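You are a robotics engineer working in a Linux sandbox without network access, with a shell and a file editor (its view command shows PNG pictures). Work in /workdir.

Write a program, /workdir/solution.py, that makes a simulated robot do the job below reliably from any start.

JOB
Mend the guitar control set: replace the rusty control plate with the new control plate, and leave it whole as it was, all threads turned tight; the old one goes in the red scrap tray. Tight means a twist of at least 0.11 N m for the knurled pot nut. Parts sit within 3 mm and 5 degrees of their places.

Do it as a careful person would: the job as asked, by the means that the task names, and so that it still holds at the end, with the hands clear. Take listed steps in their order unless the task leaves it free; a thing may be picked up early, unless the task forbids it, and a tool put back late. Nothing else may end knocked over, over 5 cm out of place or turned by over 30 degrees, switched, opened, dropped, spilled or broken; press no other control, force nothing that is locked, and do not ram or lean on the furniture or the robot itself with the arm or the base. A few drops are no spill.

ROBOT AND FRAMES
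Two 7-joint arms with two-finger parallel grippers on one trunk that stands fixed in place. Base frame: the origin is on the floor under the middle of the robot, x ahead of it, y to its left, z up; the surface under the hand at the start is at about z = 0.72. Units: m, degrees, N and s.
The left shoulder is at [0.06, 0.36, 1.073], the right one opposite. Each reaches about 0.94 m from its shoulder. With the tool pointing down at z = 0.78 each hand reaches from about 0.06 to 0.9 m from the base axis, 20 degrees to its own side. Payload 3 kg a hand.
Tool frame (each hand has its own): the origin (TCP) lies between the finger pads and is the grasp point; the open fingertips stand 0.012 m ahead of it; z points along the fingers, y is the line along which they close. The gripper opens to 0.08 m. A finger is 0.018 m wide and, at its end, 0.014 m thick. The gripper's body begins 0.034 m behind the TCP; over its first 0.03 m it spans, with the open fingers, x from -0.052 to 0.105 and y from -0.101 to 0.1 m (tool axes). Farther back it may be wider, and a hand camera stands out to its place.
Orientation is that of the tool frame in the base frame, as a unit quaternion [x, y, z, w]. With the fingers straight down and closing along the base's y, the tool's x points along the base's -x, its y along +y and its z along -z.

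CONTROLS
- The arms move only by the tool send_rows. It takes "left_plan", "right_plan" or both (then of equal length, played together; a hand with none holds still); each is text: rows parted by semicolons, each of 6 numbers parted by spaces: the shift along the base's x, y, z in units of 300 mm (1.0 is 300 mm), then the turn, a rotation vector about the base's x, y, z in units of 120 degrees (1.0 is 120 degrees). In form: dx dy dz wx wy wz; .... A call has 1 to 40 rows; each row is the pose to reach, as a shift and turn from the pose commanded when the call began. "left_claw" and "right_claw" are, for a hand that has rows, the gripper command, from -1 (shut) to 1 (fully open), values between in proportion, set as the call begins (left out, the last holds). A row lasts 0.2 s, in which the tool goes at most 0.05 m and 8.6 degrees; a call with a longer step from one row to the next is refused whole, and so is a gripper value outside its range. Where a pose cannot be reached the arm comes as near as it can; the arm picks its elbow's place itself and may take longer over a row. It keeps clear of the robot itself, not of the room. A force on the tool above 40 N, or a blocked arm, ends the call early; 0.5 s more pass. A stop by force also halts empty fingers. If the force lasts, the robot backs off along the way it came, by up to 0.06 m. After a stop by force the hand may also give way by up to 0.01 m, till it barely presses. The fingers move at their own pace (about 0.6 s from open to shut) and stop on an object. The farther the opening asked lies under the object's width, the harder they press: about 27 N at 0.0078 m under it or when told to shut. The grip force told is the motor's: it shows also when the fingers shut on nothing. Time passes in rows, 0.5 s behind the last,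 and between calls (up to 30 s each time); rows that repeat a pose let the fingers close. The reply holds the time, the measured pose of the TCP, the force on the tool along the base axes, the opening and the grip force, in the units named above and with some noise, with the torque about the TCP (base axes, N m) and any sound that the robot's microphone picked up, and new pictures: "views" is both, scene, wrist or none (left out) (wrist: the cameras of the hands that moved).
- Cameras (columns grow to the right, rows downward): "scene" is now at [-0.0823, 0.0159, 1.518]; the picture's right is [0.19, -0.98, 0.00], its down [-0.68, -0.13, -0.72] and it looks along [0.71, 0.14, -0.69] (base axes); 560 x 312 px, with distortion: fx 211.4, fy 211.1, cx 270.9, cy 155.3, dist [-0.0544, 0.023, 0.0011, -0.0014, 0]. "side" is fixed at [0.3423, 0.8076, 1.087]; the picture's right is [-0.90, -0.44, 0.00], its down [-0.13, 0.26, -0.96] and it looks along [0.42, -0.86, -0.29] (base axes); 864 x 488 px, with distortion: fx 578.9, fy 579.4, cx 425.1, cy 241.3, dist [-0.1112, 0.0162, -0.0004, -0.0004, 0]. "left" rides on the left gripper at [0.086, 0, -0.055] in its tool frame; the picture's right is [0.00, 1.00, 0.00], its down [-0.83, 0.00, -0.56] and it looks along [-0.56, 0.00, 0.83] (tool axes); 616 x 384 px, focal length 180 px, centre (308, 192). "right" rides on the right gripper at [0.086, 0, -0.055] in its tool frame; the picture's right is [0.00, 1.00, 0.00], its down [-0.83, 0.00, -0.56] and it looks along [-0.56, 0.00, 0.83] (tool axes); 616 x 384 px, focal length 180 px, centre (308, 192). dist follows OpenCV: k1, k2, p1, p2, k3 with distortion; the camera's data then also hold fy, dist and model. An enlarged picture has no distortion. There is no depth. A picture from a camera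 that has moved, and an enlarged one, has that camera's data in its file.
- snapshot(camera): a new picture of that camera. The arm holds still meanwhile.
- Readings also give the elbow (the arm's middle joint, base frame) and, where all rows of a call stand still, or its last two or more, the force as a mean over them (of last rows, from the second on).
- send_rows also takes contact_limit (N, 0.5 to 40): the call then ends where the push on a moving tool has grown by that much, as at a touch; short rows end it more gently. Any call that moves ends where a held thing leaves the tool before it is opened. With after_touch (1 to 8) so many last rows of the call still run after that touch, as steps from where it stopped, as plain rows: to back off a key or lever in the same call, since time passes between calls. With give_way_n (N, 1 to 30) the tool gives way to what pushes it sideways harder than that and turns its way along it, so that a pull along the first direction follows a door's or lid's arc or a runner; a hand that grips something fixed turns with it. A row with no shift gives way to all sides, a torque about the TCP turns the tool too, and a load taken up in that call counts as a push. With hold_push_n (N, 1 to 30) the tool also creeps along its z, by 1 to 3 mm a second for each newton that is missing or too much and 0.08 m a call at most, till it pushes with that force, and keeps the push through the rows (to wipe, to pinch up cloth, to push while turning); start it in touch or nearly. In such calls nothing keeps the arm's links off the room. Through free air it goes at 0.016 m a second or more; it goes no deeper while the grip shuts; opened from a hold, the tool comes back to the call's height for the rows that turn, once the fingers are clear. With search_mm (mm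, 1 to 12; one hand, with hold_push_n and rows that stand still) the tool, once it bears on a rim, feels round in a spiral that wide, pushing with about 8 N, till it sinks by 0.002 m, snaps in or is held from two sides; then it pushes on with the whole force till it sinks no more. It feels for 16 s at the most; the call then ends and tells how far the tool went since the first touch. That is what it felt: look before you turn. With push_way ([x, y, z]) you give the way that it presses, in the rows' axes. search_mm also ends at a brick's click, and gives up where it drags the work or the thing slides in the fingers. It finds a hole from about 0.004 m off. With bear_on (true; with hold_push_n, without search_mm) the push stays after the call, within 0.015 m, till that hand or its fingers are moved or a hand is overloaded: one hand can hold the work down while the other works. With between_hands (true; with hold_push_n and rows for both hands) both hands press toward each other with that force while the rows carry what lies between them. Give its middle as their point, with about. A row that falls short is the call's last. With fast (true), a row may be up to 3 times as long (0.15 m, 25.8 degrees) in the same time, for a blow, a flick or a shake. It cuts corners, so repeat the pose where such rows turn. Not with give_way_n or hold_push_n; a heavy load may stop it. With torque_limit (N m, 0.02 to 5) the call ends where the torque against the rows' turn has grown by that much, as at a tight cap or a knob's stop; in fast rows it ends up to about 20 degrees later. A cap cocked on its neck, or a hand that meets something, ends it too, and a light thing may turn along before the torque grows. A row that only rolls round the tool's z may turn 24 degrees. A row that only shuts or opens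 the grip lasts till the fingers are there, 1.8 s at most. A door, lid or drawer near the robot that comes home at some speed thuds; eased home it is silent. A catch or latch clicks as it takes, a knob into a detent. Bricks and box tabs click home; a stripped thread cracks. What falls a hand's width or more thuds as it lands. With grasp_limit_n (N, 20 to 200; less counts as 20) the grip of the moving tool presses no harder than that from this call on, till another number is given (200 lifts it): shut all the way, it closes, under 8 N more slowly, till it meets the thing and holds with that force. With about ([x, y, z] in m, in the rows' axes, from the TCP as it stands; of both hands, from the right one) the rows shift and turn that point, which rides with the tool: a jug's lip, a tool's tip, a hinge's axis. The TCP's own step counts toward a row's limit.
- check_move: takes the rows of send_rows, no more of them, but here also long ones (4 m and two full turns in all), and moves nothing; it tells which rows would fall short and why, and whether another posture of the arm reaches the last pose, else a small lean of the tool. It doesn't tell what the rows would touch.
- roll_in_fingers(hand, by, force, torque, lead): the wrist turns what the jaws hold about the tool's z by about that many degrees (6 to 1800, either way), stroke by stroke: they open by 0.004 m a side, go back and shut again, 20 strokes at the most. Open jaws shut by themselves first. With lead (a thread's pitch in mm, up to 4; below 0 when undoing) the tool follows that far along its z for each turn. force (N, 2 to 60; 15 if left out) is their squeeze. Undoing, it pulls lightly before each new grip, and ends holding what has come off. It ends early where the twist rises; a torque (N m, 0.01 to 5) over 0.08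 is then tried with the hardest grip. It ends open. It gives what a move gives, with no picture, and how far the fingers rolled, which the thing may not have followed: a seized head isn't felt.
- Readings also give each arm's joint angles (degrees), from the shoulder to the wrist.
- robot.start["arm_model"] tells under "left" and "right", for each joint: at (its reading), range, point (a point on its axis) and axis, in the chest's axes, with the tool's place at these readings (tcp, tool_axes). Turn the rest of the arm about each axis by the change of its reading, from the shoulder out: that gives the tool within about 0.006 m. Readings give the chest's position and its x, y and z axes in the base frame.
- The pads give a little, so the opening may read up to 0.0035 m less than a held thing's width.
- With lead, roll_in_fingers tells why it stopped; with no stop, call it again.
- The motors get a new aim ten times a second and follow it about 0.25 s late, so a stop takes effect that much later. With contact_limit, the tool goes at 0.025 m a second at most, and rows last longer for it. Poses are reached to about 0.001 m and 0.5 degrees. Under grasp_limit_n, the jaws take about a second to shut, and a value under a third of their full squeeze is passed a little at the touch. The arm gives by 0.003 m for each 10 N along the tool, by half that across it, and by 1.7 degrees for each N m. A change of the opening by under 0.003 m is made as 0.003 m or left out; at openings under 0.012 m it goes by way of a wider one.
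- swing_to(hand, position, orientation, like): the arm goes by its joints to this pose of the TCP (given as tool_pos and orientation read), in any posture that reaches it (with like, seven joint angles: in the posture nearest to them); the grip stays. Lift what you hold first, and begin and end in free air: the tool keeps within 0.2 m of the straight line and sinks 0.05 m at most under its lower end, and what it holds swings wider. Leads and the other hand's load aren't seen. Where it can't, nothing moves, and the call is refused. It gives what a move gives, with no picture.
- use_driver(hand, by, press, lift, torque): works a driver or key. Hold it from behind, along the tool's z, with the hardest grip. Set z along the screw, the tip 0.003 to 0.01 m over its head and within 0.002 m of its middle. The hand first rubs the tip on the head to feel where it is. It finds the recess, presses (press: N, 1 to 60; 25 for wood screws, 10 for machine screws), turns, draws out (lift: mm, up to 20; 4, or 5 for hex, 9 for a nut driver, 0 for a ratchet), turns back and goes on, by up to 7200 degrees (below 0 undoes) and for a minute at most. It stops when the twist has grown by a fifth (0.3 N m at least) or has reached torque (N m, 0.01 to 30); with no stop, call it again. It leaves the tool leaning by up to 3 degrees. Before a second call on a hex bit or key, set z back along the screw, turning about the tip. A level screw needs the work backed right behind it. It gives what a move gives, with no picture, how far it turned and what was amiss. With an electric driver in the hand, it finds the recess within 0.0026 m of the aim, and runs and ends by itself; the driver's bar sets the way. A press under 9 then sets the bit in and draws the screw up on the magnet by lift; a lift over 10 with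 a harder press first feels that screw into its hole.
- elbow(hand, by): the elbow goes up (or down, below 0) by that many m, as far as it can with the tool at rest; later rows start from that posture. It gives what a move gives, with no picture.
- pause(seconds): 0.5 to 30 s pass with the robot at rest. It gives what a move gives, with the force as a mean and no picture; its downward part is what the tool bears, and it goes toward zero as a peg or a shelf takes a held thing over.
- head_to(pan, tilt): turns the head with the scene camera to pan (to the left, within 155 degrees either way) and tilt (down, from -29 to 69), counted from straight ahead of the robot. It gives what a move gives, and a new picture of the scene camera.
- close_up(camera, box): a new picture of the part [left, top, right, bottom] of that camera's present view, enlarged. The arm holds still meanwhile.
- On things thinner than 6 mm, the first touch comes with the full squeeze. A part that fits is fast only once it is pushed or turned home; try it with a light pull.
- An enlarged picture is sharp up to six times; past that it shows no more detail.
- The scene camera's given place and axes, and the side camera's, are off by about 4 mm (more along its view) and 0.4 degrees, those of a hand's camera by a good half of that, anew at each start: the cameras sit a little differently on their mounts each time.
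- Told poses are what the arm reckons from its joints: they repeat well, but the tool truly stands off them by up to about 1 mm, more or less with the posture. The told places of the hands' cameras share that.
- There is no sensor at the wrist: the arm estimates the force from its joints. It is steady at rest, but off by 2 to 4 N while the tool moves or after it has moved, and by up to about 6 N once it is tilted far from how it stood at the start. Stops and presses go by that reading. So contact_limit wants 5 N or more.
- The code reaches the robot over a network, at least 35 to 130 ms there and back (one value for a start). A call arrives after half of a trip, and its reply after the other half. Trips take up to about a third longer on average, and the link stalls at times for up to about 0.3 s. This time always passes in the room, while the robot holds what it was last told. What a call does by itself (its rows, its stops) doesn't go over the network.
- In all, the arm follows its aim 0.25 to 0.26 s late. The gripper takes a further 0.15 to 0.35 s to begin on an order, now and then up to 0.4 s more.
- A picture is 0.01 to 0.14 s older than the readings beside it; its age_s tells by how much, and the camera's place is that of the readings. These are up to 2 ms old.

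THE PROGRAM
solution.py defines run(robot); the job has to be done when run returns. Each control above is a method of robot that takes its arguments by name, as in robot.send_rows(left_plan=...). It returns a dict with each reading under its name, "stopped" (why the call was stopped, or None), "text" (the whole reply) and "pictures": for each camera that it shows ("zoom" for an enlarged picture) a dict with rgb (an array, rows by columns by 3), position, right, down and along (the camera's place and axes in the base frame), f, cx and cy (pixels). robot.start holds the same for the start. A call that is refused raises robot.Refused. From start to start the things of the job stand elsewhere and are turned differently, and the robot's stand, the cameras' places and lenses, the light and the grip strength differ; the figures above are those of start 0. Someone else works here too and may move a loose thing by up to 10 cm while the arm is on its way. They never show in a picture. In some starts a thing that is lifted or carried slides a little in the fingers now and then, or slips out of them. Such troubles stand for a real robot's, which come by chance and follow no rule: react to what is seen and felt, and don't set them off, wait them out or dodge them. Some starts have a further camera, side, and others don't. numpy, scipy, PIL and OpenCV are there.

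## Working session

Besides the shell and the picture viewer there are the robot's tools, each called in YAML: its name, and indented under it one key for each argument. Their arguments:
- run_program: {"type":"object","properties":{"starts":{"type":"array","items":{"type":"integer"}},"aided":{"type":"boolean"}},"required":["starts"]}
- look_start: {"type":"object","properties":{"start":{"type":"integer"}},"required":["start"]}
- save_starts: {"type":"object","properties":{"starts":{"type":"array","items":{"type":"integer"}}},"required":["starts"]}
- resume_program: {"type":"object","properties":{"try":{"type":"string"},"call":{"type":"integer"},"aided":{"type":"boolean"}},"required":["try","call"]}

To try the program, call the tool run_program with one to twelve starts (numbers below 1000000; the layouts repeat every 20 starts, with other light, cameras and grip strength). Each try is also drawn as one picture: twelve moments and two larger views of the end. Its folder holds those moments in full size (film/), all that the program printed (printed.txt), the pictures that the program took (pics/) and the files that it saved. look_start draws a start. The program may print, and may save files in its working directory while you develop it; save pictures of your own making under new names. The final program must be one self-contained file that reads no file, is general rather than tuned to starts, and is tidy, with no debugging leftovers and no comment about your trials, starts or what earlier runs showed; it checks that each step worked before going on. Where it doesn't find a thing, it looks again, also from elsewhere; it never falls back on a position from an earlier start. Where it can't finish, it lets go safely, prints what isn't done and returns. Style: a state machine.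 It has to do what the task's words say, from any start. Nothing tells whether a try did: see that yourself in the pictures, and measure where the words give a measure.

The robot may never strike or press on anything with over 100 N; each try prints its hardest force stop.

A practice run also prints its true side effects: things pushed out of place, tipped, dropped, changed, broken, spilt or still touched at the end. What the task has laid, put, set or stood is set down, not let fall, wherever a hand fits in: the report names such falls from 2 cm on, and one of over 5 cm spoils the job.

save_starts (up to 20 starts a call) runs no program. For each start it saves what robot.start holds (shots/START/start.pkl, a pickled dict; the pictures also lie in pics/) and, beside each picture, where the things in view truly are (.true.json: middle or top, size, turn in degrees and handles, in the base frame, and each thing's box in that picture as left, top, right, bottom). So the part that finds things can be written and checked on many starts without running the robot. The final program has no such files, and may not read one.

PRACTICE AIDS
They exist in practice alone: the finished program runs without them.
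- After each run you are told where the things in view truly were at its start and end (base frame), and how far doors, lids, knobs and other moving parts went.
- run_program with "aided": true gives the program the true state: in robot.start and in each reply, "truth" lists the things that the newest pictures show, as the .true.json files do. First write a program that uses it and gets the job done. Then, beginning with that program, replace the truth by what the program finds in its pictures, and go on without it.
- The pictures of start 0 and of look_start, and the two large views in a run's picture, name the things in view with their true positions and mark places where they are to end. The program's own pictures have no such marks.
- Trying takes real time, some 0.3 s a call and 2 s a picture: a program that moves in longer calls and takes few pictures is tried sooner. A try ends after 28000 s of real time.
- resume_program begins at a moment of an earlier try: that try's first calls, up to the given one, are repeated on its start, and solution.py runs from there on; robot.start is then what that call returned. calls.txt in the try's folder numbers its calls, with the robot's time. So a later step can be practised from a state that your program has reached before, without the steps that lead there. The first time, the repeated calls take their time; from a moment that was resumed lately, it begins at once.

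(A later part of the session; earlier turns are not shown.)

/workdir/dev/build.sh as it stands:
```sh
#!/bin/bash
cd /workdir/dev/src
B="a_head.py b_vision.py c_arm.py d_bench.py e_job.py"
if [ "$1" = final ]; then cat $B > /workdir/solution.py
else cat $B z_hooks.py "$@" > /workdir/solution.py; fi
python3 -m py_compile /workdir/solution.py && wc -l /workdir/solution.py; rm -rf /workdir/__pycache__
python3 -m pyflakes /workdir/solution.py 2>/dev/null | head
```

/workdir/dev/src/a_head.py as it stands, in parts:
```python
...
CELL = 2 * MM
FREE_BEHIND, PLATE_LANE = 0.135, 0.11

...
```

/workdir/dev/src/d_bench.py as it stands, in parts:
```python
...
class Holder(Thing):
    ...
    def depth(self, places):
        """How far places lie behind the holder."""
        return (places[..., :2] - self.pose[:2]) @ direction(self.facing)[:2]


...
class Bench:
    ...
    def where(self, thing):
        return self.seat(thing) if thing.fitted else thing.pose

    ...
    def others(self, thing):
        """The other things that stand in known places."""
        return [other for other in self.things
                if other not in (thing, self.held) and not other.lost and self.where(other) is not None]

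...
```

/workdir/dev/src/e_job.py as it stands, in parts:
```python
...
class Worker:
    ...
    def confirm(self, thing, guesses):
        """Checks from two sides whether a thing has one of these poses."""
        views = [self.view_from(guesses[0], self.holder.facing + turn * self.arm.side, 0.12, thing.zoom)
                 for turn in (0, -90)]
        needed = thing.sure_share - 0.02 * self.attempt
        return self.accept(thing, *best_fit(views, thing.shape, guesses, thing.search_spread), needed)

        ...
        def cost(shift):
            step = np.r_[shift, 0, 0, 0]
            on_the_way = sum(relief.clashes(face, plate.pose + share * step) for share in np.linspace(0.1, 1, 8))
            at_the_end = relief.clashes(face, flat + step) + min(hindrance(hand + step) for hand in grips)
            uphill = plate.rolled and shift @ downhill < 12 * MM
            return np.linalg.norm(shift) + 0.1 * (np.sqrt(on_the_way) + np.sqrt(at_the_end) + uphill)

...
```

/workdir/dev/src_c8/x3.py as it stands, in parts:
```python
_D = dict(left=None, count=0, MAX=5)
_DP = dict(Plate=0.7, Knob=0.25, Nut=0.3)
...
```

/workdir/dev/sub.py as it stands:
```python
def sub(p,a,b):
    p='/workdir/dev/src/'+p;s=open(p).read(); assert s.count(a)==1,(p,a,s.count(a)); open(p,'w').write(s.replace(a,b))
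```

```bash
cd /workdir/dev/src; sed -n 1,330p e_job.py
```

```text
# ---------------------------------------------------------------- seeing and handling

class Worker:
    """The skills that the states share. One arm works at a time; the other waits aside."""

    def __init__(self, robot):
        self.robot, self.bench = robot, Bench()
        self.holder = self.bench.holder
        self.arms = [Arm(robot, "left"), Arm(robot, "right")]
        self.arm, self.clutter, self.attempt = None, None, 0

    def engage(self, arm):
        if self.arm not in (None, arm):
            self.arm.withdraw()
        self.arm = arm
        if not arm.calibrated:
            self.calibrate()
        return arm

    def engage_for(self, part):
        seat = self.bench.seat(part)
        return self.engage(min(self.arms, key=lambda arm: apart(arm.shoulder, seat) - 0.02 * (arm is self.arm)))

    def view(self, place, zoom):
        view, held = self.arm.look(place, zoom), self.bench.held
        if held:
            view.block_out(held.shape, compose(view.hand, held.in_hand))
        return view

    def lookout(self, pose):
        """Where the hand looks from instead of that pose: a plate in it hides what is below, so beside it then."""
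        if not isinstance(self.bench.held, Plate):
            return pose
        sides = [compose(raised(pose, max(CLEAR_Z - pose[2], 0)), level_pose([0, way, 0])) for way in (0.09, -0.09)]
        return min(sides, key=lambda side: 2 * self.holder.depth(side) + apart(side, self.arm.pose))

    def view_from(self, place, heading, height, zoom, back=0.0):
        arm = self.arm
        heading = arm.neutral(place) + np.clip(wrap(heading - arm.neutral(place)), -145, 145)
        arm.travel(arm.drawn_in(self.lookout(hand_pose(place[:3] + height * UP - back * direction(heading), heading))))
        return self.view(place, zoom)

    def accept(self, thing, pose, share, needed=None):
        """Takes over a fitted pose if enough of the thing's edges confirm it; tells whether they do."""
        confirmed = share > (needed or thing.least_share) * (1 if self.arm.calibrated else 0.6)
        if confirmed:
            thing.pose, thing.lost = pose, False
        return confirmed

    def measure(self, thing, target=None, poses=None):
        """Measures a thing, near its last pose or these poses, from where the hand is; tells whether it is seen."""
        view = self.view(thing.pose if target is None else target, thing.zoom)
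        offsets = [np.r_[2.5 * MM * direction(self.arm.heading(view.hand) + way), 0, 0, 0] for way in range(0, 360, 90)]
        guesses = [pose + offset for pose in poses or [thing.pose] for offset in [0] + offsets]
        return self.accept(thing, *best_fit([view], thing.shape, guesses, thing.spread))

    def sight(self, thing, target=None, poses=None):
        if not self.measure(thing, target, poses):
            thing.lost = True
            raise Setback(f"the {thing.name} is not where it was")

    def confirm(self, thing, guesses):
        """Checks from two sides whether a thing has one of these poses."""
        views = [self.view_from(guesses[0], self.holder.facing + turn * self.arm.side, 0.12, thing.zoom)
                 for turn in (0, -90)]
        needed = thing.sure_share - 0.02 * self.attempt
        return self.accept(thing, *best_fit(views, thing.shape, guesses, thing.search_spread), needed)

    def calibrate(self):
        """Finds the camera's mount from views all round the holder."""
        arm, holder = self.arm, self.holder
        arm.travel(arm.drawn_in(hand_pose(point_on(holder.pose, height=0.13), holder.facing)))
        self.sight(holder)
        middle = point_on(holder.pose, height=0.035)
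        views = [self.view_from(middle, arm.neutral(middle) + turn * arm.side, height, 2)
                 for turn, height in ((140, 0.065), (70, 0.10), (0, 0.075), (-70, 0.10), (-140, 0.065))]

        def adjusted(pose):
            mount = arm.mount.copy()
            for reaches in ((14, 12, 10, 8, 6), (8, 6, 4, 3), (6, 4, 3, 2, 2)):
                pose, share = fit(views, holder.shape, pose, holder.spread, reaches, mount)
            return share, pose, mount

        share, pose, mount = max(map(adjusted, holder.postures(holder.pose)), key=lambda result: result[0])
        if share < holder.least_share:
            holder.lost = True
            raise Setback(f"the {arm.name} camera's views of the holder disagree")
        arm.mount, arm.calibrated, holder.pose = mount, True, pose
        if self.bench.board is None:
            self.bench.board = level_pose(pose, holder.facing)

    def views_round(self, centre, radius):
        """Wide views of a part of the bench, from one side after another."""
        for turn, back in ((0, 0.04), (-70, 0.02), (60, 0.02)):
            yield self.view_from(centre, self.holder.facing + turn * self.arm.side, 0.10 + radius / 2, 1.3, back)

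    def trace(self, plate):
        """Looks for a plate that has fallen, and at the tray that it may have nudged; tells whether it is found."""
        views, tray = list(self.views_round(np.r_[plate.pose[:2], BOARD_Z], 0.15)), self.bench.tray
        if apart(tray.pose, plate.pose) < 0.15:
            self.accept(tray, *fit(views, tray.shape, tray.pose, tray.spread), tray.sure_share)
        ground = Relief(self.bench, plate, plate.pose).heights
        guesses = fallen_plate_poses(views, plate.pose, (20 + 8 * self.attempt) * MM, ground)
        needed = 0.75 - 0.03 * self.attempt
        return self.accept(plate, *best_fit(views, plate.shape, guesses, plate.search_spread), needed)

    def search(self, thing, around, radius, known):
        """Looks for a thing that stands level, leaving out the known things; tells whether it is found."""
        centre = np.r_[around[:2], BOARD_Z]
        for view in self.views_round(centre, radius):
            for other in known:
                view.block_out(other.shape, self.bench.where(other))
            for pose, merit in candidates([view], thing.look, centre, radius):
                guesses = [guess for z in thing.levels for guess in thing.postures(view.same_sight(pose, z))]
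                likely = merit > max(0.5 - 0.1 * self.attempt, 0.3) and self.holder.depth(pose) < FREE_BEHIND
                if likely and self.confirm(thing, guesses):
                    return True
        return False

    def hover(self, thing, aim, height):
        """Comes over the pose of the hand that aim() gives, measures the thing, and returns the corrected aim."""
        arm = self.arm
        if np.isinf(arm.effort(aim())):
            raise Setback(f"the {thing.name} is out of the {arm.name} hand's reach")
        arm.travel(arm.drawn_in(self.lookout(raised(aim(), height))))
        self.sight(thing, raised(aim(), -0.03) if thing is self.holder else None)
        arm.approach(raised(aim(), height))
        if self.bench.held:
            self.check_grip(self.bench.held)
        return aim()

    def over_pot(self, part, height, above=0.035):
        """Comes over the pose that has the hand at that height above the part's seat."""
        return self.hover(self.holder, lambda: hand_pose(self.bench.seat(part)[:3] + height * UP, self.holder.facing),
                          above)

    def scan_bench(self):
        """Maps how far from bare the bench is on the robot's side of the holder."""
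        centre = np.r_[self.holder.pose[:2], BOARD_Z] - 0.12 * direction(self.holder.facing)
        grid = level_grid(centre, 0.2, CELL)
        logs, _, shown = level_maps([self.view_from(centre, self.holder.facing, 0.16, 1.15, 0.01)], grid, BOARD_Z)
        slopes = np.sqrt(sum((slope ** 2).sum(2) for slope in np.gradient(logs, axis=(0, 1))))
        self.clutter = grid, cv2.blur(slopes + 1 - shown, (2, 2))

    def hand_for(self, place, heading):
        """The pose of the hand that holds its part at a place, as upright as the hand can lean."""
        part = self.bench.held
        hand = hand_pose(np.zeros(3), heading, part.righting_lean)
        return hand + np.r_[place[:3] - compose(hand, part.in_hand)[:3], 0, 0, 0]

    def free_spot(self, part):
        """The pose of the hand that has the held part on a bare patch near its seat, off the plates' way.

        A part that won't yet stand upright needs room for the hand to lean both ways.
        """
        if self.clutter is None:
            self.scan_bench()
        (grid, clutter), self.clutter = self.clutter, None
        facing, relief = self.holder.facing, Relief(self.bench, part, raised(self.holder.pose, TABLE_Z - BOARD_Z))
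        footprint = (stencils(rectangle(26, 60, 0), facing, CELL)[1] > 0).astype(np.uint8)
        cost = cv2.dilate(clutter + (relief.heights(grid, padded=True) > BOARD_Z + MM), footprint)
        cost += np.linalg.norm(grid - self.bench.seat(part)[:2], axis=2) + 0.2 * (self.holder.depth(grid) > -PLATE_LANE)
        cost[self.holder.depth(grid) > 0] = np.inf
        hands, gripper = [self.hand_for(np.zeros(3), facing)], gripper_points(part.width + PLAY)
        if abs(part.lean - part.righting_lean) > 60:
            hands += [hand_pose(FINGERTIP * UP, facing, lean) for lean in part.lean_range]
        for spot in grid.reshape(-1, 2)[np.argsort(cost, axis=None)[:np.sum(cost < 0.8)]]:
            goals = hands + np.r_[spot, relief.heights(spot), 0, 0, 0]
            if all(self.arm.effort(goal) < MISS_EFFORT and not relief.clashes(gripper, goal) for goal in goals):
                return goals[0]
        raise Setback(f"there is no bare place for the {part.name}")

    def laying(self, plate, pose):
        """The easier of the two poses of the hand that have the held plate lie there."""
        return min((compose(goal, inverse(plate.in_hand)) for goal in plate.postures(pose)), key=self.arm.effort)

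    def plan_grip(self, part, heading):
        """The arm and its hand's pose in the part's frame that suit both ends of the part's way, and their clashes."""
        pose = self.bench.where(part)
        goals = self.bench.goals(part) if tilt(pose) < 45 else []
        relief, gripper, plans = Relief(self.bench, part, pose), gripper_points(part.width + PLAY), []
        for drawback, hand in part.grips(pose, heading):
            grip, clashes = compose(inverse(pose), hand), relief.clashes(gripper, hand)
            for arm in self.arms:
                delivery = min([arm.effort(compose(goal, grip)) for goal in goals] + [35])
                cost = drawback + arm.effort(hand) + delivery + 0.5 * (arm is not self.arm)
                plans.append((cost + 200 * np.sqrt(clashes), arm, grip, clashes))
        cost, *plan = min(plans, key=lambda plan: plan[0])
        if np.isinf(cost):
            raise Setback(f"the {part.name} is out of reach")
        return plan

    def free_shift(self, plate):
        """The shortest slide that takes a plate downhill to where it lies flat and the fingers fit round it."""
        downhill = direction(bearing(turn_of(plate.pose).apply(UP)))
        if tilt(plate.pose) > 30:
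            return 20 * MM * downhill
        relief, gripper = Relief(self.bench, plate, plate.pose), gripper_points(plate.width + PLAY + 6 * MM)
        face = np.mgrid[-80:80:33j, -16:16:9j, 4:5].reshape(3, -1).T * MM
        flat = level_pose(np.r_[plate.pose[:2], relief.floor - 2.5 * MM], plate.pose[5])
        grips = [hand for drawback, hand in plate.grips(flat, 0) if drawback == 0]

        def hindrance(hand):
            return relief.clashes(gripper, hand) + 100 * all(np.isinf(arm.effort(hand)) for arm in self.arms)

        def cost(shift):
            step = np.r_[shift, 0, 0, 0]
            on_the_way = sum(relief.clashes(face, plate.pose + share * step) for share in np.linspace(0.1, 1, 8))
            at_the_end = relief.clashes(face, flat + step) + min(hindrance(hand + step) for hand in grips)
            uphill = plate.rolled and shift @ downhill < 12 * MM
            return np.linalg.norm(shift) + 0.1 * (np.sqrt(on_the_way) + np.sqrt(at_the_end) + uphill)

        return min((length * MM * direction(plate.pose[5] + turn) for length in (15, 25, 35, 50, 70, 95, 125)
                    for turn in range(0, 360, 10)), key=cost)

    def plan_drag(self, plate, shift):
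        """The arm, and its hand's pose in the plate's frame, that slide the plate by that shift."""
        relief, gripper = Relief(self.bench, plate, plate.pose), gripper_points(0)
        end = np.r_[shift[:2], relief.floor - plate.pose[2], 0, 0, 0]
        plans = []
        for drawback, hand in plate.touches():
            clashes = sum(relief.clashes(gripper, hand + share * end) for share in (0, 0.5, 1))
            plans += [(drawback + arm.effort(hand) + arm.effort(hand + end) + 200 * np.sqrt(clashes), arm, hand)
                      for arm in self.arms]
        cost, arm, hand = min(plans, key=lambda plan: plan[0])
        if np.isinf(cost):
            raise Setback(f"the {plate.name} is out of reach")
        return arm, compose(inverse(plate.pose), hand)

    def check_grip(self, part):
        if not part.fills(self.arm.opening):
            raise Setback(f"the {part.name} is not in the fingers")

    def clasp(self, part, squeeze=200):
        """Shuts the fingers on a part. If they go on to the bare pot, the part has left its seat."""
        self.arm.rest(0, grasp_limit_n=squeeze)
        if part.fitted and self.arm.gripping and self.arm.opening < BUSH_WIDTH + MM:
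            part.status, part.pose, part.lost = Status.LOOSE, self.bench.seat(part), True
        self.check_grip(part)

    def take(self, part, pose):
        """Notes that the part, which is at that pose, now goes with the hand."""
        part.status, part.in_hand = Status.HELD, compose(inverse(self.arm.pose), pose)

    def lift_off(self, part, pose, height, pace=4 * MM):
        """Lifts the clasped part from that pose."""
        status = part.status
        self.take(part, pose)
        if not self.arm.hoist(height, pace) and part.fills(self.arm.opening):
            self.release(part, status)
            raise Setback(f"the {part.name} is held back")
        self.check_grip(part)

    def release(self, part, status):
        part.status, part.pose, part.askew = status, compose(self.arm.pose, part.in_hand), False
        self.arm.rest(self.arm.opening + PLAY)

    def set_down(self, part, goal, levels):
        """Lowers the held part till it, or a fingertip, touches one of these levels; lets go and looks at it."""
        arm = self.arm
        arm.travel(raised(goal, 0.04))
        arm.settle(raised(goal, arm.pose[2] - goal[2]))
        if not (arm.lift(-26 * MM, 5 * MM, contact_limit=9) or arm.feel(32 * MM)) or not arm.gripping:
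            raise Setback(f"the {part.name} met nothing to rest on")
        self.release(part, Status.LOOSE)
        arm.rise_to(arm.pose[2] + 0.04)
        self.sight(part, poses=[part.at_rest(z) for z in levels])

    def gauge(self, part):
        """Measures how the held part sits in the fingers, in which it may have slid; returns its pose."""
        expected = compose(self.arm.pose, part.in_hand)
        view = self.arm.look(expected, part.zoom)
        slid = [compose(raised(expected, -drop * MM), [0, 0, 0, 0, pitch, 0]) for drop, pitch in part.slides]
        pose, share = best_fit([view], part.shape, slid, part.grip_spread)
        if share < part.least_share:
            raise Setback(f"the {part.name} is not seen in the fingers")
        part.in_hand = compose(inverse(view.hand), pose)
        return pose

    def gap_under(self, part, pose):
        """How far the part, at that pose, is above its seat at the pots."""
        return max(point_on(pose, along)[2] for along in part.bores) - self.bench.seat(part)[2]

    def grip_knob(self, knob):
        """Shuts the fingers on a knob that is on its shaft."""
        self.arm.rest(knob.width + PLAY)
        self.arm.descend(self.over_pot(knob, knob.handle[2]))
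        self.clasp(knob)

    def straddle(self, nut):
        """Lowers the open fingers round a nut on its pot; returns the place at which they just clear the plate."""
        arm = self.arm
        arm.rest(nut.width + PLAY)
        floor = self.over_pot(nut, FINGERTIP)
        arm.descend(raised(floor, 4 * MM))
        if not arm.feel(12 * MM):
            raise Setback("the fingers did not meet the plate")
        place = np.r_[floor[:2], arm.pose[2] + 0.8 * MM]
        arm.lift(1.5 * MM)
        return place

    def nut_gap(self, nut):
        """Measures how far a nut on its pot is above the plate."""
        self.over_pot(nut, FINGERTIP)
        seat = self.bench.seat(nut)
        view = self.view(seat, nut.zoom)
        view.block_out(shifted(SHAFT, nut.seat[0]), self.holder.pose)
        guesses = [raised(seat, height * MM) for height in (0, 2, 4, 6)]
        return best_fit([view], nut.shape, guesses, (0, 0, 1 * MM, 0, 0, 0))[0][2] - seat[2]

    def stroke(self, nut, place, angle):
        """Swings the open fingers back, shuts them on the nut and turns it, following its thread."""
        arm = self.arm
        heading = arm.neutral(place) - np.sign(angle) * STROKE / 2
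        arm.roll(heading - arm.heading(arm.pose))
        arm.settle(hand_pose(place + max(-angle * LEAD, 0) * UP, heading), 0.8 * MM)
        self.clasp(nut, NUT_SQUEEZE)
        arm.roll(angle, angle * LEAD)


# ---------------------------------------------------------------- the state machine

class Mender(Worker):
    """Each state is the method of its name. It works on the subject, and next_state() then chooses what follows."""
    MOST_ATTEMPTS, MOST_VISITS = 6, 24
    OFF_THE_HOLDER = (State.FIND, State.PICK_UP, State.PARK, State.DRAG_PLATE, State.SCRAP_PLATE, State.CHECK_TRAY)

    def __init__(self, robot):
```

```bash
cd /workdir/dev/src; sed -n 331,660p e_job.py
```

```text
        super().__init__(robot)
        self.subject, self.trouble = None, None
        self.visits, self.setbacks, self.snaps_before = Counter(), Counter(), 0

    def work(self):
        state = State.SURVEY
        while state is not State.END:
            self.attempt = self.setbacks[state, self.subject]
            self.visits[state, self.subject] += 1
            if self.visits[state, self.subject] > self.MOST_VISITS:
                state, self.trouble = State.GIVE_UP, "the work goes round in circles"
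            try:
                state = getattr(self, state.name.lower())(self.subject) or self.next_state()
            except (Setback, self.robot.Refused) as trouble:
                state = self.note_setback(state, trouble)

    def note_setback(self, state, trouble):
        """Counts the setback. After every second one at the holder, the grip and the holder's place are doubted."""
        self.trouble = trouble
        self.setbacks[state, self.subject] += 1
        count = self.setbacks[state, self.subject]
        at_holder = isinstance(self.subject, Part) and state not in self.OFF_THE_HOLDER
        if at_holder and count % 2 == 0:
            self.subject.askew = self.holder.lost = True
        return State.RECOVER if count < self.MOST_ATTEMPTS else State.GIVE_UP

    def next_state(self):
        bench = self.bench
        if not any(arm.calibrated for arm in self.arms):
            return State.SURVEY
        self.subject = next((thing for thing in bench.things if thing.lost), None)
        if self.subject:
            return State.FIND
        stripping = bench.old.status is not Status.SCRAPPED
        in_the_way = [part for part in bench.parts if bench.lies_on_holder(part)]
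        to_strip = [part for part in bench.knobs + bench.nuts if part.fitted and stripping]
        self.subject = part = bench.held or next(iter(in_the_way + to_strip + bench.undone()), None)
        if part is None:
            return State.INSPECT
        if part.status is Status.LOOSE:
            return State.CHECK_TRAY if part is bench.old and bench.in_tray(part) else State.PICK_UP
        if part.fitted:
            return part.take_off if stripping or part.askew else part.fasten
        if part is bench.old:
            return State.SCRAP_PLATE
        if part.askew or abs(part.lean) > part.lean_limit or part is not bench.undone()[0]:
            return State.PARK
        return part.put_on

    def survey(self, _):
        """Finds the holder, first from where the hands are and then from other places."""
        centre, self.arm = np.array([0.62, 0.0, BOARD_Z]), None
        for arm in self.arms if self.attempt else ():
            ahead, turn = ((0.5, 0), (0.42, 25), (0.58, -25))[self.attempt % 3]
            arm.travel(hand_pose([ahead, 0.22 * arm.side, 1.02], -turn * arm.side))
        views = [arm.look(centre, 1) for arm in self.arms]
        self.holder.pose, merit = candidates(views, HOLDER_LOOK, centre, 0.36)[0]
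        if merit < 0.5:
            raise Setback("the holder is not to be seen")
        for arm in self.arms:
            arm.withdraw()
        self.engage_for(self.bench.knobs[0])
        self.bench.tray.lost = self.bench.new.lost = True

    def find(self, thing):
        """Looks for a thing where it would fall, then on the bare bench, then on top of the other things."""
        around, radius = (self.holder.pose, 0.3) if thing.pose is None else (thing.pose, 0.3 if self.attempt else 0.15)
        if isinstance(thing, Plate):
            if thing.pose is not None and self.trace(thing):
                return
        elif thing is self.holder:
            if self.confirm(thing, [compose(around, level_pose([along * MM, 0, 0])) for along in (0, -8, 8)]):
                return
        elif isinstance(thing, Part) and apart(around, self.bench.seat(thing)) < 0.03:
            if self.confirm(thing, [raised(self.bench.seat(thing), height) for height in thing.perches]):
                thing.status = Status.SEATED if apart(thing.pose, self.bench.seat(thing)) < 2 * MM else Status.LOOSE
                return
        others = self.bench.others(thing)
        alike = [other for other in others if type(other) is type(thing)]
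        if not (self.search(thing, around, radius, others) or self.search(thing, around, radius, alike)):
            raise Setback(f"the {thing.name} is not to be seen")
        if thing is self.bench.new and self.bench.rack is None:
            self.bench.rack = thing.pose

    def pull_knob(self, knob):
        self.engage_for(knob)
        self.scan_bench()
        self.grip_knob(knob)
        self.lift_off(knob, self.bench.seat(knob), SHAFT_TOP - KNOB_SEAT + 7 * MM, 2 * MM)

    def undo_nut(self, nut):
        arm = self.engage_for(nut)
        self.scan_bench()
        place = self.straddle(nut)
        for count in range(2 * THREAD_STROKES):
            self.stroke(nut, place, STROKE)
            if count >= THREAD_STROKES - 2 and arm.yields_to_pull():
                break
            arm.rest(nut.width + PLAY)
        else:
            raise Setback(f"the {nut.name} does not come off")
        self.lift_off(nut, raised(self.bench.seat(nut), NUT_FREE), SHAFT_TOP - THREAD_TOP + 5 * MM)

    def pick_up(self, part):
        """Takes up a part, unless it is a plate that first has to be slid to a better place."""
        arm, grip, clashes = self.plan_grip(part, self.holder.facing + (0, 0, 60, 180, -60, 120)[self.attempt])
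        loose_plate = isinstance(part, Plate) and not part.fitted
        if loose_plate and (clashes >= 1 or part.rolled or part.hemmed_in):
            return State.DRAG_PLATE
        self.engage(arm).rest(part.width + PLAY)
        hand = self.hover(self.holder if part.fitted else part, lambda: compose(self.bench.where(part), grip), 0.05)
        part.hemmed_in = True
        arm.descend(raised(hand, 7 * MM))
        arm.feel(15 * MM)
        if arm.pose[2] < hand[2] or not loose_plate:
            arm.lift(max(hand[2] - arm.pose[2], 0.8 * MM))
            arm.settle(raised(hand, arm.pose[2] - hand[2]))
        if not part.fitted:
            self.measure(part)
        self.clasp(part)
        part.hemmed_in, part.askew = False, apart(grip, part.handle) > 3 * MM
        self.lift_off(part, self.bench.where(part), 0.035)
        return None

    def drag_plate(self, plate):
        """Presses the shut fingers on a plate that lies aslant or hemmed in, and slides it toward a better place."""
        shift = self.free_shift(plate)
        shift *= min(1, 0.07 / np.linalg.norm(shift))
        arm, touch = self.plan_drag(plate, shift)
        self.engage(arm).rest(0)
        self.hover(plate, lambda: compose(plate.pose, touch), 0.05)
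        if not (arm.lift(-35 * MM, 5 * MM, contact_limit=9) or arm.feel(30 * MM)):
            raise Setback(f"the fingers did not meet the {plate.name}")
        plate.pose, plate.lost, plate.hemmed_in = plate.pose + np.r_[0.7 * shift, 0, 0, 0], True, False
        count = int(np.ceil(np.linalg.norm(shift) / (2 * MM)))
        arm.play(np.outer(np.arange(1, count + 1) / count, np.r_[shift, 0, 0, 0]), hold_push_n=9, push_way=[0, 0, -1])
        arm.rise_to(CLEAR_Z)

    def park(self, part):
        rack = self.bench.rack
        if isinstance(part, Plate):
            self.set_down(part, self.laying(part, rack), [rack[2]])
        else:
            self.set_down(part, self.free_spot(part), (BOARD_Z, TABLE_Z))

    def scrap_plate(self, plate):
        tray = self.bench.tray

        def aim():
            return self.laying(plate, raised(tray.pose, TRAY_FLOOR))

        self.hover(tray, aim, 0.04)
        if not self.attempt:
            self.gauge(plate)
        self.set_down(plate, aim(), [tray.pose[2] + TRAY_FLOOR])

    def check_tray(self, plate):
        self.arm.rise_to(CLEAR_Z)
        self.sight(self.bench.tray)
        if self.bench.in_tray(plate):
            plate.status = Status.SCRAPPED

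    def fit_plate(self, plate):
        arm = self.arm

        def aim():
            return compose(self.bench.seat(plate), inverse(plate.in_hand))

        self.gauge(plate)
        self.hover(self.holder, aim, 0.05)
        self.gauge(plate)
        arm.descend(raised(aim(), 0.03))
        self.gauge(plate)
        arm.descend(raised(aim(), 0.026))
        if arm.feel(14 * MM):
            raise Setback(f"the {plate.name} does not pass the shafts")
        arm.settle(raised(aim(), 0.012))
        arm.feel(20 * MM)
        if self.gap_under(plate, self.gauge(plate)) > 5 * MM:
            arm.rest(hold_push_n=8, search_mm=2)
            arm.feel(12 * MM, 8)
        self.release(plate, Status.LOOSE)
        arm.rise_to(arm.pose[2] + 0.05)
        guesses = [raised(self.bench.seat(plate), height) for height in plate.perches]
        plate.lost = not self.accept(plate, *best_fit([self.view(plate.pose, plate.zoom)], plate.shape, guesses,
                                                      plate.search_spread))
        if plate.lost or self.gap_under(plate, plate.pose) > 2.5 * MM:
            raise Setback(f"the {plate.name} has not gone down over the pots")
        plate.status = Status.FAST

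    def start_nut(self, nut):
        """Gives the nut its first turn. One that then lies on the plate has fallen past the thread."""
        arm = self.arm
        top = self.over_pot(nut, THREAD_TOP - NUT_SEAT + nut.handle[2])
        self.gauge(nut)
        top = hand_pose(top[:3] + (nut.in_hand[2] - nut.handle[2]) * UP, arm.neutral(top) + STROKE / 2)
        arm.move(raised(top, 0.026))
        arm.descend(raised(top, 8 * MM))
        if not arm.feel(18 * MM, 6):
            raise Setback(f"the {nut.name} did not meet its thread")
        arm.lift(-1 * MM)
        arm.roll(-STROKE, -STROKE * LEAD)
        self.check_grip(nut)
        self.release(nut, Status.SEATED)
        if self.nut_gap(nut) < 2 * MM:
            self.straddle(nut)
            self.clasp(nut)
            self.take(nut, nut.posture(self.bench.seat(nut), 180))
            raise Setback(f"the {nut.name} is upside down")

    def tighten_nut(self, nut):
        """Runs the nut down and turns on till the fingers slip on its knurl, which takes more than the twist asked."""
        arm = self.engage_for(nut)
        place = self.straddle(nut)
        for count in range(2 * THREAD_STROKES):
            run_down = count >= THREAD_STROKES
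            self.stroke(nut, place, -STROKE / 3 if run_down else -STROKE)
            if count == 1 and arm.yields_to_pull():
                self.take(nut, raised(self.bench.seat(nut), NUT_FREE))
                raise Setback(f"the {nut.name} has not caught its thread")
            tight = run_down and arm.slips_round()
            arm.rest(nut.width + PLAY)
            if tight:
                break
        else:
            raise Setback(f"the {nut.name} does not get tight")
        if self.nut_gap(nut) > 1.8 * MM:
            raise Setback(f"the {nut.name} is jammed above the plate")
        nut.status = Status.FAST

    def fit_knob(self, knob):
        arm = self.arm
        self.snaps_before = arm.snaps

        def aim():
            return self.hand_for(self.bench.seat(knob), self.holder.facing)

        self.hover(self.holder, aim, 0.035)
        self.gauge(knob)
        arm.descend(raised(aim(), SHAFT_TOP - KNOB_SEAT + 7 * MM))
        arm.feel(28 * MM, 10)
        if self.gap_under(knob, self.gauge(knob)) > 7 * MM:
            arm.rest(hold_push_n=8, search_mm=1 + self.attempt // 2)
        if abs(arm.pose[2] - aim()[2]) > 7 * MM or apart(arm.pose, aim()) > 5 * MM:
            raise Setback(f"the {knob.name} does not go onto its shaft")
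        self.check_grip(knob)
        self.release(knob, Status.SEATED)

    def press_knob(self, knob):
        """Pushes on the knob's top. If it is not heard to snap home, a light pull tells whether it is fast."""
        arm = self.arm
        arm.rise_to(self.bench.seat(knob)[2] + KNOB_HEIGHT + FINGERTIP + 0.012)
        arm.rest(0)
        top = self.over_pot(knob, KNOB_HEIGHT + FINGERTIP, 0.015)
        arm.descend(raised(top, 6 * MM))
        arm.feel(24 * MM, KNOB_PUSH)
        arm.lift(0.025, 0.01)
        if arm.snaps == self.snaps_before:
            self.grip_knob(knob)
            if arm.yields_to_pull():
                self.take(knob, raised(self.bench.seat(knob), 3 * MM))
                raise Setback(f"the {knob.name} is not fast")
            arm.rest(knob.width + PLAY)
        knob.status = Status.FAST

    def inspect(self, _):
        arm = self.arm
        arm.travel(arm.drawn_in(hand_pose(point_on(self.holder.pose, height=0.11), self.holder.facing)))
        self.sight(self.holder)
        arm.withdraw()
        print("The new plate is on, the nuts are tight, the knobs are fast and the rusty plate is in the tray.")
        return State.END

    def recover(self, _):
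        """Notes a part that has left the fingers, lets go of what is not to be carried, and rises clear.

        Low down, fingers that have lost a part may have shut on something that stands there.
        """
        arm, part = self.arm, self.bench.held
        self.clutter = None
        if arm is None:
            return
        arm.rest()
        low = arm.pose[2] < CLEAR_Z - 10 * MM
        if part and not (arm.gripping and (not low or part.fills(arm.opening) and arm.hoist(CLEAR_Z - arm.pose[2]))):
            self.release(part, Status.LOOSE)
            part.lost = True
        elif not part and arm.gripping:
            arm.rest(arm.opening + PLAY)
        if arm.pose[2] < CLEAR_Z - 2 * MM:
            arm.lift(CLEAR_Z - arm.pose[2], 5 * MM)
        if isinstance(self.trouble, Miss):
            arm.unwind()

    def give_up(self, _):
        """Sets down what is held, takes the hands away and tells what is left to do."""
        failures = (Setback, self.robot.Refused)
        with suppress(*failures):
            self.recover(None)
            if self.bench.held is self.bench.old:
                self.scrap_plate(self.bench.old)
            elif self.bench.held:
                self.park(self.bench.held)
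        with suppress(*failures):
            if self.bench.held:
                self.arm.lift(TABLE_Z - self.arm.pose[2], 8 * MM, contact_limit=5)
                self.release(self.bench.held, Status.LOOSE)
        for arm in self.arms:
            with suppress(*failures):
                arm.withdraw()
        left = self.bench.undone() + [part for part in self.bench.parts if part.fitted and self.bench.old.fitted]
        names = ", ".join(dict.fromkeys(part.name for part in left)) or "the last check"
        print(f"Stopped: {self.trouble}. Not done: {names}.")
        return State.END


def run(robot):
    Mender(robot).work()
```

```bash
cd /workdir/dev; cp -r src src_c9; cat > /tmp/ed.py <<'EOF'
from sub import sub
sub('a_head.py', "FREE_BEHIND, PLATE_LANE = 0.135, 0.11", "NEAREST_X, FREE_BEHIND, PLATE_LANE, PARKING_GAP = 0.28, 0.135, 0.11, 0.055")
sub('e_job.py', """                likely = merit > max(0.5 - 0.1 * self.attempt, 0.3) and self.holder.depth(pose) < FREE_BEHIND
                if likely and self.confirm(thing, guesses):
""", """                workable = pose[0] > NEAREST_X and self.holder.depth(pose) < FREE_BEHIND
                if workable and merit > max(0.5 - 0.1 * self.attempt, 0.3) and self.confirm(thing, guesses):
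""")
sub('e_job.py', """        cost[self.holder.depth(grid) > 0] = np.inf
""", """        for other in self.bench.others(part):
            cost += 0.1 * (np.linalg.norm(grid - self.bench.where(other)[:2], axis=2) < PARKING_GAP)
        cost[self.holder.depth(grid) > 0] = np.inf
""")
EOF
PYTHONPATH=. python3 /tmp/ed.py; cat src/x3.py src/x9.py; cat src/z_hooks.py; cat show.sh
```

```text
_D = dict(left=None, count=0, MAX=5)
_DP = dict(Plate=0.7, Knob=0.25, Nut=0.3)
_take = Worker.take
def _take2(self, part, pose):
    _take(self, part, pose)
    if 'rng' not in _D: _D['rng'] = np.random.default_rng(int(abs(self.robot.start['left_tool_pos'][0]) * 1e4) + int(self.robot.start['pictures']['left']['rgb'].sum()) % 1000)
    g = _D['rng']; _D['left'] = None; n = _D.setdefault(part.name, 0)
    if g.random() < _DP[type(part).__name__] and _D['count'] < _D['MAX'] and n < 1: _D['left'] = g.uniform(0.021, 0.42 if isinstance(part, Plate) else 0.25)
Worker.take = _take2
_play3 = Arm.play
def _play4(self, rows, opening=None, **k):
    rows = np.array(rows, float); job = _T.get('job')
    if job and job.bench.held and _D['left'] is not None and opening is None and self.gripping and 'hold_push_n' not in k:
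        run = np.cumsum(np.linalg.norm(np.diff(np.r_[np.zeros((1, 3)), rows[:, :3]], axis=0), axis=1))
        if run[-1] > _D['left']:
            i = int(np.searchsorted(run, _D['left'])); f = (_D['left'] - (run[i - 1] if i else 0)) / (run[i] - (run[i - 1] if i else 0))
            part = rows[:i + 1].copy(); part[i] = rows[i] * f + (rows[i - 1] if i else 0) * (1 - f)
            _D['left'] = None
            if _play3(self, part, None, **k): return True
            _D['count'] += 1; _D[job.bench.held.name] += 1; _L('DROP', job.bench.held.name); _print('DROP', _T['n'], _T['state'], job.bench.held.name)
            _play3(self, [np.zeros(6)], self.opening + .014); _play3(self, [np.zeros(6)], 0)
            return True
        _D['left'] -= run[-1]
    return _play3(self, rows, opening, **k)
Arm.play = _play4

_DP.update(Plate=0, Knob=0, Nut=0.62); _D['MAX'] = 5
def _take9(self, part, pose):
    if _D.get(part.name, 0) and _D.get('n' + part.name, 0) < 2: _D[part.name] = 0; _D['n' + part.name] = _D.get('n' + part.name, 0) + 1
    _take2(self, part, pose)
Worker.take = _take9


# ---------------------------------------------------------------- DEV HOOKS
import pickle as _pk, traceback as _tb, time as _time
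np.set_printoptions(precision=1, suppress=True, linewidth=200)
_log = open('log.txt', 'w'); _META = []; _FITS = []; _T = {'t': 0, 'n': 0, 'truth': {}}
def _L(*a):
    _log.write(f"{_T['n']:4d} {_T['t']:6.1f} " + ' '.join(str(x) for x in a) + '\n'); _log.flush()
def _P(p): return str(np.r_[np.array(p[:3]) * 1000, p[3:]])
_read = Arm.read
def _read2(self, r):
    _read(self, r); _T['t'] = r['t']; _T['r'] = r; _T['arm'] = self; return r
Arm.read = _read2
class _Robot:
    def __init__(s, r): s._r = r; s.start = r.start; s.Refused = r.Refused
    def __getattr__(s, k):
        f = getattr(s._r, k)
        def g(**a):
            _T['n'] += 1; r = f(**a)
            if r.get('pictures'):
                _META.append(dict(n=_T['n'], t=_T['t'], truth=r.get('truth'), cam=a.get('camera')))
                cur = {}
                for t in r.get('truth') or []:
                    if 'centre' in t: cur.setdefault(t['name'], []).append((t['centre'], t.get('yaw'), t.get('tilt')))
                for n, v in cur.items():
                    for e in v:
                        if e not in _T['truth'].setdefault(n, []): _L('      TRUE', n, *e)
                    _T['truth'][n] = (_T['truth'][n] + v)[-6:] if len(v) == 1 and 'kn' in n else v
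            return r
        return g
_play = Arm.play
def _play2(self, rows, opening=None, **k):
    s = _play(self, rows, opening, **k); r = _T['r']; h = self.name
    extra = [l[:170] for l in r['text'].split('\n') if not l.startswith(('t:', 'left_', 'right_', 'chest', 'head', 'right j', 'left j', 'stops so far'))]
    tl = np.degrees(np.arccos(np.clip(-turn_of(self.pose).apply([0, 0, 1])[2], -1, 1)))
    _L('   ', h[0], len(rows), _P(np.array(rows[-1])), '' if opening is None else f'o={opening*1000:.0f}', k or '', '->', self.pose[:3] * 1000,
       f'h={self.heading(self.pose):.1f} tl={tl:.1f} w={self.opening*1000:.1f} g={r[h+"_grip_force"]} F={r[h+"_force"]} Mz={r[h+"_moment"][2]}', extra or '')
    return s
Arm.play = _play2
_vinit = View.__init__
def _vinit2(self, picture, hand, opening, mount):
    _vinit(self, picture, hand, opening, mount)
    self.n = _T['n']
    if _META and _META[-1]['n'] == self.n:
        _META[-1].update(hand=hand.copy(), opening=opening, mount=mount.copy(), f=picture['f'], cx=picture['cx'], cy=picture['cy'], told=picture['position'])
View.__init__ = _vinit2
_fit, _best = fit, best_fit
def _note(views, shape, pose, spread, p, q, extra=''):
    name = next((n for n in ('KNOB', 'NUT', 'PLATE', 'TRAY') if globals()[n] is shape), 'HOLDER'); b = _T['job'].bench
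    _L('  fit', name, [v.n for v in views], f'q={q:.2f}', _P(p), 'd', _P(p - pose), extra)
    _FITS.append(dict(name=name, views=[v.n for v in views], start=np.array(pose), pose=p.copy(), q=q, spread=spread, state=_T.get('state'), fitted=[x.fitted for x in b.parts],
                      held=b.held and (b.held.name, b.held.in_hand.copy())))
def fit(views, shape, pose, spread, *a, **k):
    p, q = _fit(views, shape, pose, spread, *a, **k)
    if len(a) > 1: _note(views, shape, pose, spread, p, q, _P(a[1]))
    return p, q
def best_fit(views, shape, guesses, spread):
    p, q = _best(views, shape, guesses, spread); _note(views, shape, guesses[0], spread, p, q); return p, q
_cand = candidates
def candidates(views, look, *a, **k):
    c = _cand(views, look, *a, **k); _L('  cand', [v.n for v in views], [f'{m:.2f} {_P(p[[0,1,2,5]])}' for p, m in c]); return c
def _wrapm(name):
    f = getattr(Mender, name)
    def g(self, *a, **k):
        _T['job'] = self
        if name in _STATES: _T['state'] = name; _snap(self, name); _save()
        _L('==' if name in _STATES else ' -', name, *[getattr(x, 'name', '') for x in a])
        try: return f(self, *a, **k)
        except Exception as e:
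            if name in _STATES: _L('!! SETBACK', name, e); 'was stopped on its way' in str(e) and _T['arm'].opening < .001 or _print('!', _T['n'], name, str(e)[:60])
            raise
    setattr(Mender, name, g)
_SNAP = {}
def _snap(job, name):
    _SNAP[_T['n']] = dict(state=name, things=[{k: (v.name if k == 'status' else v.tolist() if hasattr(v, 'tolist') else v) for k, v in vars(t).items() if k in ('pose', 'lost', 'status', 'in_hand', 'askew')} for t in job.bench.things],
        arms=[(a.mount.tolist(), a.calibrated) for a in job.arms], fix=[None if p is None else p.tolist() for p in (job.bench.board, job.bench.rack)], arm=job.arm and job.arm.name)
def _restore(robot, S):
    job = Mender(robot); _T['job'] = job
    for t, d in zip(job.bench.things, S['things']):
        for k, v in d.items(): setattr(t, k, Status[v] if k == 'status' else np.array(v) if isinstance(v, list) else v)
    for a, (m, c) in zip(job.arms, S['arms']):
        a.mount, a.calibrated = np.array(m), c
        if a.name == S['arm']: job.arm = a
    job.survey = lambda _: None; job.bench.board, job.bench.rack = [np.array(p) for p in S['fix']]
    return job
def _save(): _pk.dump(dict(meta=_META, fits=_FITS, snap=_SNAP), open('meta.pkl', 'wb'))
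_STATES = [s.name.lower() for s in State if s is not State.END]
for _n in _STATES + ['calibrate', 'search', 'free_spot']: _wrapm(_n)
_print = print; _run = run
def run(robot):
    t0 = _time.process_time()
    try: _run(_Robot(robot))
    except Exception:
        _L(_tb.format_exc()); _print(_tb.format_exc()[-300:])
    _save(); _print('calls', _T['n'], 't', _T['t'], 'cpu', round(_time.process_time() - t0))
#!/bin/bash
# show.sh run from to
awk -v a=$2 -v b=$3 '$1>=a && $1<=b' /workdir/runs/$1/log.txt | sed -E 's/ +/ /g; s/\[ /[/g; s/.?"?stopped in row ([0-9]+).*/STOP\1/; s/contact_limit/cl/; s/ tl=0\.[0-9]//' | grep -v "TRUE \(harness\|repair\|blue\|red tape\)" | cut -c1-${4:-170}
```

```bash
cd /workdir/dev; cat > src/x10.py <<'EOF'
_DP.update(Plate=0.15, Knob=0.6, Nut=0.3); _D['MAX'] = 4
EOF
./build.sh x3.py x10.py
```

```text
1654 /workdir/solution.py
```

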